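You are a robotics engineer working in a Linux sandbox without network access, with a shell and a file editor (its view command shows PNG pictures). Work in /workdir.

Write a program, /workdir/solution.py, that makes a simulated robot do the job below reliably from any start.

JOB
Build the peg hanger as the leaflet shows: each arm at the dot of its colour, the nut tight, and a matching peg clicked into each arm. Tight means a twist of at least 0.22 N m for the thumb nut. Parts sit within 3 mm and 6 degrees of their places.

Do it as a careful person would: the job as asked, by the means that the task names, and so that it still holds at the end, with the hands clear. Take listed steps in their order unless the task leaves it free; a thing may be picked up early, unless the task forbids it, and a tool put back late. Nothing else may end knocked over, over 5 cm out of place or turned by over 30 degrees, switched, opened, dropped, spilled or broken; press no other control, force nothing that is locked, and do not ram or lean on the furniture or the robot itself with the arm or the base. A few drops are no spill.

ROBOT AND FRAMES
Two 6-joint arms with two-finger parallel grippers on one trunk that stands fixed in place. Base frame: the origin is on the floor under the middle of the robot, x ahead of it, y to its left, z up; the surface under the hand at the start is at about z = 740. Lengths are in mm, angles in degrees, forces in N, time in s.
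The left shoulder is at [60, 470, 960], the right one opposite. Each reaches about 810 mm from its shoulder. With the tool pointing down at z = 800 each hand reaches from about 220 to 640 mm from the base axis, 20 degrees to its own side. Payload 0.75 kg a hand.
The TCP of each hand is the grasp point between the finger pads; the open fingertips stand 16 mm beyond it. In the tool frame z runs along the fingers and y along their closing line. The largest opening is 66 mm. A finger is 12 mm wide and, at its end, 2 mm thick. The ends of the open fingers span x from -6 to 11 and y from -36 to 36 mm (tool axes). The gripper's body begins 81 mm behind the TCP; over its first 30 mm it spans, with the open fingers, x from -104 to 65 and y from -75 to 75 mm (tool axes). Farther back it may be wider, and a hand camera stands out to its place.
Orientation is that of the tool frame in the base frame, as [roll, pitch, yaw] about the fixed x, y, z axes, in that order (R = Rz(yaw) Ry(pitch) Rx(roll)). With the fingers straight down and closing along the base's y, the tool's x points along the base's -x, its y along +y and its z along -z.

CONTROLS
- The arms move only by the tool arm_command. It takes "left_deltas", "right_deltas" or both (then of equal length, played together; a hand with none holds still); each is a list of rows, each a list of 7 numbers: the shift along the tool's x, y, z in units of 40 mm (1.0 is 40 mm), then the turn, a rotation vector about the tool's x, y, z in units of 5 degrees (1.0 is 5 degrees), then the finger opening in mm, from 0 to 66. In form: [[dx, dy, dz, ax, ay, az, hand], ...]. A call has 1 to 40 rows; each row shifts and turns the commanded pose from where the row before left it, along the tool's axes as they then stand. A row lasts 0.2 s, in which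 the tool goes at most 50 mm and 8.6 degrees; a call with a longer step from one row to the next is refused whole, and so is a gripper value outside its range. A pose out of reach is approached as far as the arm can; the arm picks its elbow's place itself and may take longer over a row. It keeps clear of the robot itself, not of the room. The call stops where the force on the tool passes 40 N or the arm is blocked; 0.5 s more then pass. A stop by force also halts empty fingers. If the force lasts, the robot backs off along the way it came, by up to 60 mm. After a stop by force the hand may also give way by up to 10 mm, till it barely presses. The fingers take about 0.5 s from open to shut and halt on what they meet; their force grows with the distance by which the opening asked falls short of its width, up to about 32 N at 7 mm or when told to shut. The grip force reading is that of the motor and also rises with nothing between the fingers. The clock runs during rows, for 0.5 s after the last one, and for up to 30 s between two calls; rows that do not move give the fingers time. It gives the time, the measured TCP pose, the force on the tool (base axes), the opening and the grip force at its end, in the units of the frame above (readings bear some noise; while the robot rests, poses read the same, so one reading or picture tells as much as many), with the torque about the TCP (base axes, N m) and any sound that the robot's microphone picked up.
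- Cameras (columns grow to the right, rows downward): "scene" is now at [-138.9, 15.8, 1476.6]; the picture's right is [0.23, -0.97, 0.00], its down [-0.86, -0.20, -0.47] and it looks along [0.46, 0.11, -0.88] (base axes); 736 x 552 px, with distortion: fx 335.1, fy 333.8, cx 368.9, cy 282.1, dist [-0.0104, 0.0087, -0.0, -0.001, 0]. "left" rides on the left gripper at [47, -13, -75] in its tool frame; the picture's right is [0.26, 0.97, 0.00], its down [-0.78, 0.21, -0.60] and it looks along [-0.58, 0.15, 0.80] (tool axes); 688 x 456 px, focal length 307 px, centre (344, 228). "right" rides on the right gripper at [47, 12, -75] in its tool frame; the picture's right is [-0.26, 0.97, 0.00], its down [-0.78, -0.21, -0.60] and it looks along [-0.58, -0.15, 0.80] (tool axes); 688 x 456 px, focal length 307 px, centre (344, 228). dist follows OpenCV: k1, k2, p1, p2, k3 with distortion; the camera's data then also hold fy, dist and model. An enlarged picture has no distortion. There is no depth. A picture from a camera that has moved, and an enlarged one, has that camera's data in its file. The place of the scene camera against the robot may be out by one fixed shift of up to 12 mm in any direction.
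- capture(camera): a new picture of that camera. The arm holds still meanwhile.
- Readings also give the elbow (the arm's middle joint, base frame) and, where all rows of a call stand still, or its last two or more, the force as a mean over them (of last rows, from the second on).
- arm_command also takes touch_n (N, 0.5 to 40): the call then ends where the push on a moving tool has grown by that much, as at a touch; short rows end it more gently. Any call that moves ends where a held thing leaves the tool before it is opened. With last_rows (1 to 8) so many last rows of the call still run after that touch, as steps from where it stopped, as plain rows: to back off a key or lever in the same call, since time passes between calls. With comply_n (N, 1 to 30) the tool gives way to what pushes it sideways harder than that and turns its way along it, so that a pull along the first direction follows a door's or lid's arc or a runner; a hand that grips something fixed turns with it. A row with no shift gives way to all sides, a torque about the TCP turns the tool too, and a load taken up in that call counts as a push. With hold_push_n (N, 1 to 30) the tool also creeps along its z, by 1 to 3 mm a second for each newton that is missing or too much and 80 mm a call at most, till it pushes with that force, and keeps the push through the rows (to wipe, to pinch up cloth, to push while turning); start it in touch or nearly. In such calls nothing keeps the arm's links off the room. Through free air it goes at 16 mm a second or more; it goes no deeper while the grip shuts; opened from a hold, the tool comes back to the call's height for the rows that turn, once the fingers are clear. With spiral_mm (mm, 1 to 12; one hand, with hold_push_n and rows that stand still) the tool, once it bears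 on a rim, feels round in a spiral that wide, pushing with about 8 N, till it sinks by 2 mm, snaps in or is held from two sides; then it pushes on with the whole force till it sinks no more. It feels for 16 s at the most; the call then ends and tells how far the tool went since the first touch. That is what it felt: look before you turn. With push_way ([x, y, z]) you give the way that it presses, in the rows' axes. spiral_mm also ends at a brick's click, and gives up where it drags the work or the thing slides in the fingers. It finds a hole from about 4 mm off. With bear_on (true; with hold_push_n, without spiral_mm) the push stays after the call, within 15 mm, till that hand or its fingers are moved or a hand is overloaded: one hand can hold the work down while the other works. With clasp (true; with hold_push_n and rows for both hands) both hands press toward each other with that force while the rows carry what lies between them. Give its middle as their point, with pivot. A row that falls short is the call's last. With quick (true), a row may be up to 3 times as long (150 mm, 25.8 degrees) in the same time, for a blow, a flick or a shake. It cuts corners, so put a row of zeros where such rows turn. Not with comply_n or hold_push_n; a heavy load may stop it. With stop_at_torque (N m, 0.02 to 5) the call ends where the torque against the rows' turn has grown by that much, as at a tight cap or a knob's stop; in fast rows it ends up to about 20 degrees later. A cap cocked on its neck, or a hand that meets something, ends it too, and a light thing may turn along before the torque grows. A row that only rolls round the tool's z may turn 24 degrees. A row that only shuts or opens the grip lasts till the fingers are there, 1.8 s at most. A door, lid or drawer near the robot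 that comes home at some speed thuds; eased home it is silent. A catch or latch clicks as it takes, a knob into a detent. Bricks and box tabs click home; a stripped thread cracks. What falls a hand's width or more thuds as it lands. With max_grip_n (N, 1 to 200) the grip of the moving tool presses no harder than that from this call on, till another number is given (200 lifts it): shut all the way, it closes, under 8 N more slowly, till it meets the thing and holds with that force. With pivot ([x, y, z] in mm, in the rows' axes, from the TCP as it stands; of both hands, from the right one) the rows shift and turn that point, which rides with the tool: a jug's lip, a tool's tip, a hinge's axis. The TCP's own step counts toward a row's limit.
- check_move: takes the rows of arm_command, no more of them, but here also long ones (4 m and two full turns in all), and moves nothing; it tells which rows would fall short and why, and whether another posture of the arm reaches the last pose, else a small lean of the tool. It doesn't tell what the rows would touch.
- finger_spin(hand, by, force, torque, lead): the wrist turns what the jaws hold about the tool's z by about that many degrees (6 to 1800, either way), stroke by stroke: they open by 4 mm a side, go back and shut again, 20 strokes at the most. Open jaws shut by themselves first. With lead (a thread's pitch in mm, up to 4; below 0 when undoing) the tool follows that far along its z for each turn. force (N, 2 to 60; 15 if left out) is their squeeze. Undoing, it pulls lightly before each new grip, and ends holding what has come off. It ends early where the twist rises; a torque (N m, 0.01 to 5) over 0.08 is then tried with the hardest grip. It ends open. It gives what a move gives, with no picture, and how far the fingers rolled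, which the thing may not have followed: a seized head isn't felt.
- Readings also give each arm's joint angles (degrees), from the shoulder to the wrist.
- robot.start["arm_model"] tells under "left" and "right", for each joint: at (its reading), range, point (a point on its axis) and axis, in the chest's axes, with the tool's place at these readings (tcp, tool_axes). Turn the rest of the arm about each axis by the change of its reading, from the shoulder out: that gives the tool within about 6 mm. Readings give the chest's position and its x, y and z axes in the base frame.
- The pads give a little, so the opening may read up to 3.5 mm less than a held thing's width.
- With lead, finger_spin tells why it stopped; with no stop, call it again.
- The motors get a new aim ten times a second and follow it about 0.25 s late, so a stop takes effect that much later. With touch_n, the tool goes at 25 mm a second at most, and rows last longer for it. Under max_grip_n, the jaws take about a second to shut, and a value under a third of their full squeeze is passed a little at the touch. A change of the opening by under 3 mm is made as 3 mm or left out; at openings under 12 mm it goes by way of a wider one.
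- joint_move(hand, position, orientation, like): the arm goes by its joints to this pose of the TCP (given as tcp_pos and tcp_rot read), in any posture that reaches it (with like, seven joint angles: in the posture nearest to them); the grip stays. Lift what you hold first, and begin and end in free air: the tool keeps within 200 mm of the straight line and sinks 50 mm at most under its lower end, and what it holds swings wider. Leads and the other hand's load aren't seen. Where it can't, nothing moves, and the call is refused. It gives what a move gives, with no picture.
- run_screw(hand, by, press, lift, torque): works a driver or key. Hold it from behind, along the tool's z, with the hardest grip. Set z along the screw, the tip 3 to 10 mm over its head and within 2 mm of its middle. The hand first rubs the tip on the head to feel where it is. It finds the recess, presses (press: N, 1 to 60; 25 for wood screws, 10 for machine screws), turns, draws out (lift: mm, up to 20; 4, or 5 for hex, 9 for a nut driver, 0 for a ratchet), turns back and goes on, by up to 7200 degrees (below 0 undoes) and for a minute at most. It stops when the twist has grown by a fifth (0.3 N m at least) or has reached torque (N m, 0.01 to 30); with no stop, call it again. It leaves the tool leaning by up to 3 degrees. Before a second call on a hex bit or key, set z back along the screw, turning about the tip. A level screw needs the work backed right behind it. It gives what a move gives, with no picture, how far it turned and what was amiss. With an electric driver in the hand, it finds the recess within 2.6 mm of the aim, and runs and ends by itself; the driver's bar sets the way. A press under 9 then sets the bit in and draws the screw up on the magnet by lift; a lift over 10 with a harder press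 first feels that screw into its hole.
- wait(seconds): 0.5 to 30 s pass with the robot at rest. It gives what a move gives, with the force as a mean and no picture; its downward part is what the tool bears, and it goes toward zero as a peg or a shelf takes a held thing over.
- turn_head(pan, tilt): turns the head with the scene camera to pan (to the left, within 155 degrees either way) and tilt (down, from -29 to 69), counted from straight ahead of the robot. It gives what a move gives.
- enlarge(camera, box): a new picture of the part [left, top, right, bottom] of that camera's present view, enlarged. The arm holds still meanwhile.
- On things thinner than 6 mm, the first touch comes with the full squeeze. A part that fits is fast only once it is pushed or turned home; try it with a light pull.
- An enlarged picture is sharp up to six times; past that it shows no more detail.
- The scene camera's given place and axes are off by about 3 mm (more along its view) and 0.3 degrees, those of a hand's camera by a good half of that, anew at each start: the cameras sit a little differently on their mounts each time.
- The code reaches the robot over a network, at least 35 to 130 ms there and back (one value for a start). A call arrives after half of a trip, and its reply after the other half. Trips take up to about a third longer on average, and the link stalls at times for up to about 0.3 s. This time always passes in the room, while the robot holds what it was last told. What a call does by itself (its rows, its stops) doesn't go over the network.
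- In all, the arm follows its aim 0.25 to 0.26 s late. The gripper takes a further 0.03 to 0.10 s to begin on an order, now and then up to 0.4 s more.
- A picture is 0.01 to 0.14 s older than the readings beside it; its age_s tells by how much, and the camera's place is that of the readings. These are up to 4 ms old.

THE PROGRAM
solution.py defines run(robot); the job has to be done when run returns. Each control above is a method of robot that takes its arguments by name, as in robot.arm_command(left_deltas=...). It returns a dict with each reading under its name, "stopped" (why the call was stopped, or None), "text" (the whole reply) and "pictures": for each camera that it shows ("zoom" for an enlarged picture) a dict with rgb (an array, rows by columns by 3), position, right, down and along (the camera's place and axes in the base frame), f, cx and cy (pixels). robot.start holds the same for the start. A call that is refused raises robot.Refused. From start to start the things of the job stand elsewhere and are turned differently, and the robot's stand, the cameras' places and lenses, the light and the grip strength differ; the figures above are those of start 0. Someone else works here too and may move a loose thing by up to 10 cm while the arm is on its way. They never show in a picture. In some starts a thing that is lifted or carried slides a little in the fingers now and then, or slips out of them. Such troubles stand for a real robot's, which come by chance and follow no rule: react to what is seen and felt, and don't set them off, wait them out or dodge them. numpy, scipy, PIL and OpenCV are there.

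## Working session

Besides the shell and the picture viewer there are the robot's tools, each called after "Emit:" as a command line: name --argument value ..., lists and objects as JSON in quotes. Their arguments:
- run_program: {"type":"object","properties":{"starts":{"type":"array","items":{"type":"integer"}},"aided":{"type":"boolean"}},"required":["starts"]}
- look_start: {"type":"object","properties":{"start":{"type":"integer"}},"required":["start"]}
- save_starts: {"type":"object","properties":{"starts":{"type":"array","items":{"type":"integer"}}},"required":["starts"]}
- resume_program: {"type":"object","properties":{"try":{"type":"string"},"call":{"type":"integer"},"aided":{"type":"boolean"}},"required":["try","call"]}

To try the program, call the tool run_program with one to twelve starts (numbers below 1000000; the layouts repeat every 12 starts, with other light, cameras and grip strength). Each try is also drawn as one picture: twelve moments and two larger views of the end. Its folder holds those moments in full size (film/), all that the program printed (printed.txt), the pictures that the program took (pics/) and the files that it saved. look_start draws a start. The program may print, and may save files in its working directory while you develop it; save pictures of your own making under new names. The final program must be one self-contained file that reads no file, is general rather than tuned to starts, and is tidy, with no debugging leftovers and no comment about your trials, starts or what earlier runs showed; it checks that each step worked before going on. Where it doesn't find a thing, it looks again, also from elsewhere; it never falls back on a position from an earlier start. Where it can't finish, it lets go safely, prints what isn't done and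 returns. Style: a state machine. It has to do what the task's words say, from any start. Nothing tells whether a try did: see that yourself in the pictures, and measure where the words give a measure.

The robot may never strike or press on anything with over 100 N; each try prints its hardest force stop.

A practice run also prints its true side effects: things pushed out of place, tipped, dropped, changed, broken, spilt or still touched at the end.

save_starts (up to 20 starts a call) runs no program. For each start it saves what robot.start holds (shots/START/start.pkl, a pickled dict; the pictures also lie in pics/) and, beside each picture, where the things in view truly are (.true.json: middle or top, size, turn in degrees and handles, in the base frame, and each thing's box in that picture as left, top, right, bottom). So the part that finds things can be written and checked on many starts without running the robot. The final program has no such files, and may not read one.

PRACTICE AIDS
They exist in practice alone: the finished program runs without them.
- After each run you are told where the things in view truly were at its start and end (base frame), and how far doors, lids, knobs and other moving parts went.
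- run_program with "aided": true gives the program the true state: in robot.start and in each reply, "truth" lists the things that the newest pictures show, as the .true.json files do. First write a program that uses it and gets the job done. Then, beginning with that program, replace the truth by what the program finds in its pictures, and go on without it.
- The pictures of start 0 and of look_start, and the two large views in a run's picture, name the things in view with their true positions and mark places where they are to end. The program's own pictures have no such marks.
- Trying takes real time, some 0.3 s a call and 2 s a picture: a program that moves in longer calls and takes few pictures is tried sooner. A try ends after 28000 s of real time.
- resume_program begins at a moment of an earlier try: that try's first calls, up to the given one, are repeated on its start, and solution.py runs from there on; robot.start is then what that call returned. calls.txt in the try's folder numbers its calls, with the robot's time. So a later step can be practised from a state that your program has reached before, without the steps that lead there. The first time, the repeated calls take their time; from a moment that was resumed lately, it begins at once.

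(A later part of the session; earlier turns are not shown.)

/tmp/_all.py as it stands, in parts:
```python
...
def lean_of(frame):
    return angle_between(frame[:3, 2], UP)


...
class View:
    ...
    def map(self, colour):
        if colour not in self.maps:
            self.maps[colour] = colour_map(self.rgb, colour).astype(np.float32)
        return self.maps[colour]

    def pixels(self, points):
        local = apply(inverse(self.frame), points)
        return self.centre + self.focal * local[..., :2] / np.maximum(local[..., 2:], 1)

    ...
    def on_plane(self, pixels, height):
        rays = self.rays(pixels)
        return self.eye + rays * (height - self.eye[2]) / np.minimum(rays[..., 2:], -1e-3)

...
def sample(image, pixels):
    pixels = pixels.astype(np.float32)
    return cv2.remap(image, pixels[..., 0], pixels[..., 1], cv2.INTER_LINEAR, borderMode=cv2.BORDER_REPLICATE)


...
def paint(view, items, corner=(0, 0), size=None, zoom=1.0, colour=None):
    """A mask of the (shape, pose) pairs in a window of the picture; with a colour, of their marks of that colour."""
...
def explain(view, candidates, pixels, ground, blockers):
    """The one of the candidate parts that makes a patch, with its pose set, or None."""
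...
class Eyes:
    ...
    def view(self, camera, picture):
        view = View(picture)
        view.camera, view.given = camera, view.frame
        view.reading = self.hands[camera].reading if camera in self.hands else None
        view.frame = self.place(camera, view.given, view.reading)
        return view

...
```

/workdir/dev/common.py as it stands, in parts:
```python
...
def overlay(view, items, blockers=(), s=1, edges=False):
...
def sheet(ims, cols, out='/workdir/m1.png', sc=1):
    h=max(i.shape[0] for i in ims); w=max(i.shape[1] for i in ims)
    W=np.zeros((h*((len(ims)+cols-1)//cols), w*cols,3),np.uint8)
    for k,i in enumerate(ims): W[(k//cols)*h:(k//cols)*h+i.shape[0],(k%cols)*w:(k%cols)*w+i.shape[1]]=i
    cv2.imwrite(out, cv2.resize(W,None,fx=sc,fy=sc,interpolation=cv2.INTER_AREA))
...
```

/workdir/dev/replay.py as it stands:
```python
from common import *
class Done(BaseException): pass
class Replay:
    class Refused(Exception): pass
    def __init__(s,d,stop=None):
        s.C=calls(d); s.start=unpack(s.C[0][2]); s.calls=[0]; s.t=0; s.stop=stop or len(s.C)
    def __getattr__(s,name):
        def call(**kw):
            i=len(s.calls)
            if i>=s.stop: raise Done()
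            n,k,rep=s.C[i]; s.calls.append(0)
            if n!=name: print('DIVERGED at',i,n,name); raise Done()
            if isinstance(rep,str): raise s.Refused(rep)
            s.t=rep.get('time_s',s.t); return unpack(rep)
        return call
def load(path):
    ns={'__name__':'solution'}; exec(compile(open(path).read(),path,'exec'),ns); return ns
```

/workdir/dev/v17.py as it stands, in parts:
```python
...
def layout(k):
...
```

```bash
cd /workdir/dev && cat > v21.py <<'E'
import common
from common import *
G=explain.__globals__; _f=G['fit_shape']; rec=[]
def fs(s,shape,start,spread,reaches=(3,1.5,.8,.5)):
    f=_f(s,shape,start,spread,reaches); rec.append((shape,start,f,s)); return f
G['fit_shape']=fs; _e=G['explain']; ims=[]
def ex(view,c,pixels,ground,bl):
    rec.clear(); b=_e(view,c,pixels,ground,bl)
    sc=[(round(f.share,2),round(float(sample(cv2.dilate(paint(view,[(sh,f.frame)]),np.ones((3,3))),pixels[None]).mean()),2),f.count) for sh,_,f,_ in rec]
    best=max(s[0]*s[1] for s in sc[:4])
    if b is None or best<.72 or lean_of(b.frame)>10:
        print('  ',c[0].colour,view.on_plane(pixels.mean(0),750)[:2].round(),b and (b.name,round(lean_of(b.frame))),' '.join('%.2f*%.2f'%s[:2] for s in sc))
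        i=int(np.argmax([s[0]*s[1] for s in sc[:4]])); im=overlay(view,[(rec[i][0],rec[i][2].frame)],bl,s=3); x,y=(pixels.mean(0)*3).astype(int)
        ims.append(cv2.getRectSubPix(im,(260,260),(float(x),float(y))))
    return b
G['explain']=ex
from v17 import layout
import v17
v17.find_parts=find_parts
for k in map(int,sys.argv[1:]):
    if os.path.exists(f'/tmp/lay{k}.pkl'): os.remove(f'/tmp/lay{k}.pkl')
    print(k,len(layout(k)[4]))
sheet(ims[:28],7)
E
python3 v21.py 12 13 14 15 16 17 18 19 20 21 22 23
```

```text
   dark [409. 446.] None 0.00*0.73
   green [430. 441.] ('green arm', 0) 0.70*1.00 0.48*0.97 0.18*0.25 0.24*0.25 0.69*0.99 0.57*0.97 0.59*0.99 0.58*0.97 0.52*0.99 0.54*0.96 0.58*0.59 0.59*0.59 0.59*0.60 0.57*0.59
   yellow [435. 176.] ('yellow arm', 0) 0.71*1.00 0.37*0.96 0.31*0.47 0.38*0.46 0.49*1.00 0.42*0.98 0.46*0.98 0.38*0.98 0.65*1.00 0.41*0.97 0.30*0.63 0.36*0.65 0.41*0.65 0.34*0.63
   dark [442. 167.] None 0.00*0.49
   dark [480. 223.] None 0.00*0.70
   dark [602. 282.] None 0.00*0.83
   dark [581. 472.] None 0.02*0.84
   dark [631. 204.] None 0.26*0.63
   green [646. 203.] ('green arm', 177) 0.64*1.00 0.79*1.00 0.31*0.20 0.05*0.25 0.64*1.00 0.80*1.00 0.65*1.00 0.78*1.00 0.65*1.00 0.85*1.00 0.74*0.93 0.67*0.91 0.71*0.92 0.61*0.89
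   dark [ 309. -258.] None 0.32*1.00
   dark [491. -71.] None 0.00*0.52
   dark [ 472. -363.] None 0.06*1.00
   yellow [ 610. -162.] ('yellow peg', 0) 0.26*0.87 0.26*0.83 0.45*0.95 0.56*0.97 0.31*0.96 0.25*0.94 0.31*0.89 0.35*0.95 0.34*0.86 0.27*0.83 0.30*0.83 0.47*0.90 0.47*0.78 0.39*0.76
   red [ 617. -213.] ('red peg', 0) 0.33*0.86 0.18*0.87 0.54*0.92 0.63*0.94 0.30*0.97 0.25*0.83 0.33*0.89 0.26*0.96 0.23*0.86 0.17*0.86 0.50*0.73 0.48*0.74 0.41*0.64 0.22*0.64
   blue [ 625. -264.] ('blue peg', 0) 0.29*0.87 0.23*0.91 0.47*0.93 0.68*0.96 0.30*0.98 0.23*0.92 0.35*0.87 0.26*0.99 0.28*0.87 0.21*0.91 0.43*0.91 0.34*0.93 0.27*0.69 0.37*0.73
   blue [ 671. -154.] ('blue peg', 0) 0.34*0.88 0.24*0.90 0.52*0.98 0.64*0.99 0.33*0.99 0.25*0.98 0.39*0.90 0.25*0.96 0.31*0.89 0.29*0.89 0.41*0.89 0.39*0.96 0.28*0.71 0.32*0.67
   green [ 676. -205.] ('green peg', 0) 0.29*0.89 0.19*0.91 0.60*0.97 0.65*0.98 0.31*1.00 0.28*0.87 0.36*0.92 0.18*1.00 0.28*0.89 0.23*0.91 0.45*0.86 0.26*0.95 0.25*0.86 0.21*0.84
   yellow [ 682. -255.] ('yellow peg', 0) 0.29*0.88 0.26*0.85 0.47*0.93 0.60*0.96 0.32*0.98 0.27*0.87 0.33*0.91 0.30*0.95 0.30*0.90 0.24*0.86 0.47*0.83 0.42*0.90 0.21*0.78 0.30*0.65
12 17
   dark [400. 258.] None 0.00*0.81
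   dark [407. 164.] None 0.00*0.78
   dark [479. 466.] None 0.00*1.00
   dark [620. 152.] None 0.30*0.63
   dark [ 244. -225.] None 0.14*0.73
   dark [429. -38.] None 0.00*0.89
   dark [468. -97.] None 0.00*0.81
13 18
   dark [322. 303.] None 0.00*0.85
   dark [389. 188.] None 0.00*0.81
   yellow [422. 136.] ('yellow arm', 0) 0.66*1.00 0.35*0.97 0.36*0.36 0.39*0.37 0.47*1.00 0.27*0.98 0.34*1.00 0.41*0.98 0.63*1.00 0.40*0.97 0.26*0.63 0.28*0.65 0.41*0.65 0.31*0.64
   dark [430. 124.] None 0.00*0.55
   green [667. 143.] ('green arm', 0) 0.56*1.00 0.47*1.00 0.31*0.88 0.33*0.91 0.58*0.97 0.42*1.00 0.58*0.97 0.50*1.00 0.54*1.00 0.48*1.00 0.45*0.96 0.37*0.96 0.40*0.97 0.42*0.97
   dark [426. -39.] None 0.00*0.86
   dark [457. -93.] None 0.00*0.91
   green [ 584. -235.] ('green peg', 0) 0.22*0.96 0.20*0.92 0.65*0.99 0.67*1.00 0.28*0.99 0.24*0.95 0.28*0.97 0.23*0.97 0.23*0.95 0.21*0.93 0.47*0.88 0.54*0.93 0.39*0.77 0.22*0.86
   green [ 614. -352.] ('green peg', 0) 0.20*0.93 0.29*0.93 0.57*0.99 0.68*1.00 0.35*0.94 0.30*0.95 0.36*0.95 0.27*1.00 0.21*0.92 0.29*0.92 0.46*0.90 0.56*0.91 0.39*0.79 0.32*0.77
   red [ 650. -257.] ('red peg', 0) 0.29*0.72 0.28*0.79 0.56*1.00 0.70*0.99 0.29*0.99 0.30*0.97 0.29*0.98 0.33*0.96 0.30*0.71 0.27*0.79 0.44*0.91 0.55*0.93 0.42*0.78 0.34*0.92
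14 18
   green [270. 268.] ('green arm', 0) 0.69*1.00 0.39*0.97 0.40*0.42 0.37*0.42 0.45*0.99 0.22*0.98 0.27*1.00 0.44*0.98 0.64*1.00 0.39*0.97 0.24*0.61 0.24*0.65 0.37*0.64 0.37*0.63
   dark [364. 118.] None 0.09*0.74
   dark [511.  92.] None 0.00*0.39
   dark [573. 174.] None 0.00*0.88
   dark [436. -82.] None 0.00*0.71
   dark [ 482. -162.] None 0.00*0.66
   red [ 580. -302.] ('red peg', 0) 0.31*0.87 0.21*0.90 0.54*0.95 0.61*0.96 0.29*0.99 0.18*0.95 0.33*0.90 0.25*0.99 0.33*0.87 0.19*0.89 0.39*0.92 0.38*0.93 0.32*0.68 0.28*0.70
   blue [ 582. -354.] ('blue peg', 0) 0.24*0.87 0.24*0.90 0.39*0.98 0.66*0.97 0.27*0.99 0.18*0.97 0.22*0.98 0.31*1.00 0.23*0.88 0.23*0.90 0.36*0.92 0.39*0.92 0.26*0.88 0.31*0.78
   yellow [ 640. -351.] ('yellow peg', 0) 0.32*0.87 0.21*0.85 0.52*0.93 0.70*0.96 0.34*0.97 0.28*0.87 0.35*0.89 0.26*0.94 0.31*0.88 0.22*0.86 0.45*0.82 0.49*0.72 0.32*0.61 0.26*0.64
   green [ 640. -301.] ('green peg', 0) 0.28*0.88 0.22*0.90 0.52*0.96 0.65*0.97 0.30*1.00 0.29*0.86 0.34*0.90 0.16*0.93 0.31*0.89 0.21*0.90 0.40*0.91 0.24*0.94 0.29*0.68 0.21*0.83
   blue [ 637. -249.] ('blue peg', 0) 0.28*0.89 0.27*0.92 0.52*0.98 0.64*0.99 0.20*0.99 0.16*0.97 0.15*0.96 0.22*1.00 0.31*0.89 0.29*0.91 0.38*0.96 0.31*0.96 0.31*0.73 0.22*0.86
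15 18
   dark [407. 195.] None 0.00*0.66
   dark [457. 455.] None 0.00*0.94
   dark [580. 225.] None 0.00*0.68
   green [625. 171.] ('green arm', 177) 0.67*1.00 0.42*0.96 0.25*0.58 0.34*0.58 0.42*1.00 0.29*0.97 0.27*0.98 0.47*0.99 0.68*1.00 0.43*0.96 0.43*0.53 0.31*0.66 0.41*0.57 0.38*0.59
   dark [626. 162.] None 0.00*0.75
   dark [650. 302.] None 0.09*0.72
   dark [431. -53.] None 0.00*0.66
   dark [ 480. -116.] None 0.00*0.68
   blue [ 521. -388.] ('blue peg', 0) 0.25*0.95 0.17*0.94 0.70*1.00 0.71*1.00 0.22*1.00 0.22*1.00 0.22*0.99 0.22*1.00 0.26*0.95 0.17*0.93 0.46*0.98 0.50*0.99 0.33*0.83 0.24*0.94
   red [ 548. -345.] ('red peg', 0) 0.27*0.95 0.18*0.93 0.64*1.00 0.69*0.98 0.29*1.00 0.21*0.98 0.30*0.99 0.20*0.99 0.26*0.95 0.20*0.93 0.52*0.88 0.55*0.99 0.43*0.90 0.30*0.91
   green [ 605. -382.] ('green peg', 0) 0.18*0.92 0.28*0.96 0.58*1.00 0.61*0.97 0.44*1.00 0.26*0.97 0.41*1.00 0.31*1.00 0.19*0.93 0.29*0.97 0.45*0.96 0.56*0.98 0.44*0.93 0.36*0.91
   green [ 604. -260.] ('green peg', 0) 0.28*0.95 0.19*0.85 0.55*1.00 0.61*0.97 0.27*1.00 0.22*0.99 0.29*1.00 0.20*1.00 0.29*0.95 0.25*0.84 0.51*0.89 0.50*0.98 0.28*0.87 0.43*0.86
   blue [ 632. -338.] ('blue peg', 0) 0.16*0.92 0.25*0.96 0.63*0.99 0.55*0.95 0.28*1.00 0.25*0.99 0.23*1.00 0.31*1.00 0.21*0.91 0.30*0.96 0.49*0.95 0.49*0.96 0.40*0.90 0.26*0.85
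   red [ 656. -293.] ('red peg', 0) 0.19*0.93 0.23*0.95 0.62*1.00 0.49*0.98 0.28*1.00 0.25*1.00 0.31*0.98 0.24*0.99 0.21*0.95 0.27*0.95 0.41*0.94 0.54*0.96 0.38*0.91 0.22*0.88
16 18
   dark [423. 434.] None 0.00*0.63
   dark [427.  63.] None 0.00*0.70
   dark [536. 251.] None 0.00*0.52
   dark [617. 423.] None 0.00*0.95
   dark [508. -33.] None 0.00*0.39
17 18
   dark [300. 284.] None 0.04*0.75
   dark [394. 194.] None 0.00*0.75
   dark [428. 255.] None 0.06*0.79
   dark [455.  89.] None 0.00*0.42
   dark [574. 233.] None 0.00*0.65
   dark [419. -87.] None 0.00*0.80
   dark [ 454. -154.] None 0.00*0.88
   blue [ 525. -413.] ('blue peg', 0) 0.23*0.86 0.32*0.88 0.47*1.00 0.66*1.00 0.21*0.99 0.25*0.99 0.25*0.99 0.34*1.00 0.19*0.88 0.31*0.88 0.45*0.95 0.53*0.95 0.43*0.85 0.36*0.87
   red [ 531. -362.] ('red peg', 0) 0.29*0.89 0.22*0.91 0.47*0.96 0.63*0.99 0.28*1.00 0.25*0.94 0.31*0.89 0.26*0.99 0.30*0.90 0.22*0.86 0.49*0.92 0.39*0.91 0.32*0.88 0.21*0.84
   yellow [ 539. -312.] ('yellow peg', 0) 0.22*0.88 0.24*0.85 0.64*0.99 0.60*1.00 0.32*0.98 0.31*0.98 0.30*0.99 0.37*0.97 0.25*0.88 0.27*0.84 0.53*0.91 0.57*0.95 0.50*0.81 0.42*0.85
   green [ 589. -371.] ('green peg', 0) 0.29*0.90 0.22*0.93 0.55*0.99 0.70*1.00 0.29*1.00 0.25*0.95 0.21*1.00 0.22*0.95 0.28*0.90 0.22*0.92 0.46*0.93 0.32*0.87 0.29*0.90 0.22*0.85
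18 18
   yellow [392. 162.] ('yellow arm', 0) 0.32*0.96 0.69*1.00 0.22*0.40 0.26*0.40 0.42*0.99 0.24*0.99 0.23*0.98 0.43*0.98 0.42*0.90 0.66*1.00 0.19*0.59 0.24*0.58 0.35*0.59 0.39*0.59
   dark [411. 404.] None 0.00*0.97
   dark [429. 235.] None 0.06*0.54
   dark [425. 271.] None 0.05*0.80
   dark [411. 426.] None 0.00*1.00
   dark [569. 217.] None 0.00*0.78
   blue [620. 283.] ('blue arm', 177) 0.38*0.97 0.72*1.00 0.36*0.54 0.28*0.62 0.46*0.99 0.46*0.96 0.27*0.99 0.49*0.99 0.41*0.97 0.77*1.00 0.29*0.57 0.34*0.60 0.40*0.53 0.44*0.58
   dark [618. 274.] None 0.00*0.71
   green [720. 195.] ('green arm', 0) 0.42*0.97 0.70*1.00 0.12*0.39 0.19*0.49 0.45*0.99 0.30*0.99 0.35*0.99 0.49*0.99 0.37*0.97 0.69*1.00 0.19*0.59 0.40*0.60 0.31*0.60 0.39*0.56
   dark [718. 187.] None 0.00*0.71
   dark [434. -45.] None 0.00*0.87
   dark [ 499. -119.] None 0.00*0.41
   blue [ 519. -337.] ('blue peg', 0) 0.25*0.88 0.24*0.95 0.54*1.00 0.66*1.00 0.16*0.98 0.12*0.97 0.22*0.94 0.22*0.96 0.26*0.88 0.23*0.94 0.46*0.95 0.47*0.92 0.43*0.74 0.27*0.88
   red [ 528. -286.] ('red peg', 0) 0.27*0.89 0.21*0.90 0.64*1.00 0.68*1.00 0.24*0.96 0.25*0.96 0.29*0.93 0.20*0.89 0.27*0.90 0.13*0.88 0.44*0.93 0.49*0.85 0.41*0.70 0.25*0.89
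19 18
   yellow [511. 202.] ('yellow arm', 0) 0.35*0.96 0.70*1.00 0.21*0.37 0.24*0.38 0.37*0.99 0.40*0.99 0.30*0.98 0.46*0.99 0.39*0.95 0.67*1.00 0.20*0.58 0.38*0.58 0.55*0.62 0.49*0.58
   dark [477.  43.] None 0.00*0.58
   dark [541. 393.] None 0.00*0.71
   dark [618. 262.] None 0.00*0.73
   dark [629. 337.] None 0.00*0.63
   dark [543. -60.] None 0.00*0.59
   dark [ 526. -338.] None 0.09*0.93
   red [ 578. -282.] ('red peg', 0) 0.27*0.95 0.19*0.92 0.69*1.00 0.64*0.98 0.28*1.00 0.22*0.98 0.31*0.99 0.22*1.00 0.26*0.94 0.22*0.92 0.57*0.88 0.53*0.99 0.48*0.90 0.32*0.91
   green [ 627. -193.] ('green peg', 88) 0.24*0.94 0.24*0.87 0.52*0.99 0.50*0.96 0.27*1.00 0.22*1.00 0.24*1.00 0.32*1.00 0.24*0.94 0.24*0.87 0.53*0.92 0.64*0.97 0.42*0.92 0.37*0.93
   green [ 635. -314.] ('green peg', 0) 0.18*0.90 0.29*0.98 0.59*1.00 0.55*0.97 0.40*1.00 0.32*0.97 0.40*1.00 0.22*1.00 0.21*0.92 0.30*0.97 0.48*0.96 0.53*0.97 0.40*0.95 0.28*0.88
   blue [ 659. -269.] ('blue peg', 0) 0.19*0.95 0.32*0.97 0.61*1.00 0.54*0.97 0.25*0.99 0.35*0.97 0.18*0.99 0.22*0.99 0.15*0.92 0.31*0.97 0.47*0.96 0.47*0.97 0.37*0.92 0.31*0.87
   red [ 680. -223.] ('red peg', 0) 0.28*0.93 0.22*0.93 0.66*1.00 0.52*0.99 0.30*0.99 0.25*0.99 0.30*0.97 0.31*0.99 0.16*0.92 0.26*0.93 0.41*0.94 0.50*0.95 0.41*0.88 0.31*0.82
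20 18
   blue [410. 108.] ('blue arm', 177) 0.45*0.96 0.71*1.00 0.21*0.39 0.19*0.40 0.40*0.98 0.32*0.98 0.38*0.97 0.48*0.98 0.42*0.88 0.75*1.00 0.23*0.58 0.37*0.60 0.34*0.60 0.50*0.59
   dark [660. 268.] None 0.00*0.92
   dark [ 526. -110.] None 0.00*0.82
   green [ 665. -333.] ('green peg', 0) 0.21*0.92 0.25*0.93 0.55*1.00 0.69*1.00 0.24*0.94 0.33*0.95 0.39*0.94 0.28*0.97 0.20*0.94 0.25*0.92 0.45*0.87 0.57*0.90 0.41*0.84 0.34*0.77
21 18
   dark [401. 123.] None 0.06*0.77
   dark [529. 287.] None 0.06*0.76
   green [683. 185.] ('green arm', 0) 0.59*1.00 0.42*0.97 0.18*0.52 0.30*0.57 0.27*1.00 0.42*0.94 0.52*0.98 0.31*0.99 0.51*1.00 0.45*0.97 0.33*0.61 0.23*0.68 0.37*0.64 0.39*0.61
   dark [ 553. -109.] None 0.00*0.63
   red [ 605. -307.] ('red peg', 0) 0.32*0.86 0.21*0.89 0.65*1.00 0.70*1.00 0.26*0.96 0.21*0.91 0.31*0.93 0.28*0.95 0.28*0.89 0.20*0.89 0.45*0.90 0.41*0.92 0.45*0.70 0.35*0.69
   green [ 667. -319.] ('green peg', 0) 0.26*0.94 0.22*0.93 0.59*1.00 0.62*1.00 0.23*0.97 0.32*0.98 0.29*0.97 0.26*0.95 0.23*0.94 0.18*0.89 0.54*0.89 0.55*0.89 0.37*0.84 0.39*0.81
22 18
   yellow [396. 118.] ('yellow arm', 177) 0.70*1.00 0.37*0.97 0.37*0.50 0.46*0.50 0.47*1.00 0.25*0.99 0.42*0.98 0.40*0.98 0.71*1.00 0.39*0.97 0.34*0.63 0.40*0.67 0.47*0.57 0.36*0.64
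   dark [399. 110.] None 0.00*0.77
   dark [410. 410.] None 0.00*0.74
   dark [ 538. -106.] None 0.00*0.68
   red [ 611. -288.] ('red peg', 0) 0.25*0.93 0.25*0.79 0.64*1.00 0.64*0.97 0.28*1.00 0.21*0.99 0.29*0.99 0.20*0.99 0.22*0.93 0.25*0.80 0.55*0.85 0.47*0.96 0.46*0.88 0.39*0.85
   green [ 658. -198.] ('green peg', 0) 0.29*0.95 0.22*0.85 0.54*1.00 0.55*0.98 0.28*1.00 0.23*1.00 0.30*1.00 0.22*0.98 0.28*0.95 0.21*0.85 0.52*0.88 0.49*0.98 0.41*0.90 0.46*0.86
   green [ 670. -319.] ('green peg', 0) 0.20*0.94 0.28*0.97 0.59*1.00 0.63*0.98 0.41*1.00 0.29*0.97 0.39*1.00 0.31*1.00 0.21*0.94 0.28*0.97 0.46*0.94 0.56*0.96 0.44*0.93 0.30*0.89
   blue [ 693. -273.] ('blue peg', 0) 0.22*0.94 0.26*0.96 0.69*1.00 0.59*0.96 0.30*1.00 0.30*1.00 0.23*0.99 0.35*1.00 0.19*0.94 0.27*0.96 0.50*0.95 0.56*0.96 0.41*0.88 0.31*0.86
   red [ 711. -226.] ('red peg', 0) 0.19*0.94 0.23*0.94 0.66*1.00 0.55*0.99 0.24*0.99 0.25*0.99 0.21*0.98 0.24*0.98 0.17*0.95 0.25*0.96 0.41*0.92 0.54*0.93 0.38*0.90 0.28*0.84
23 18
```

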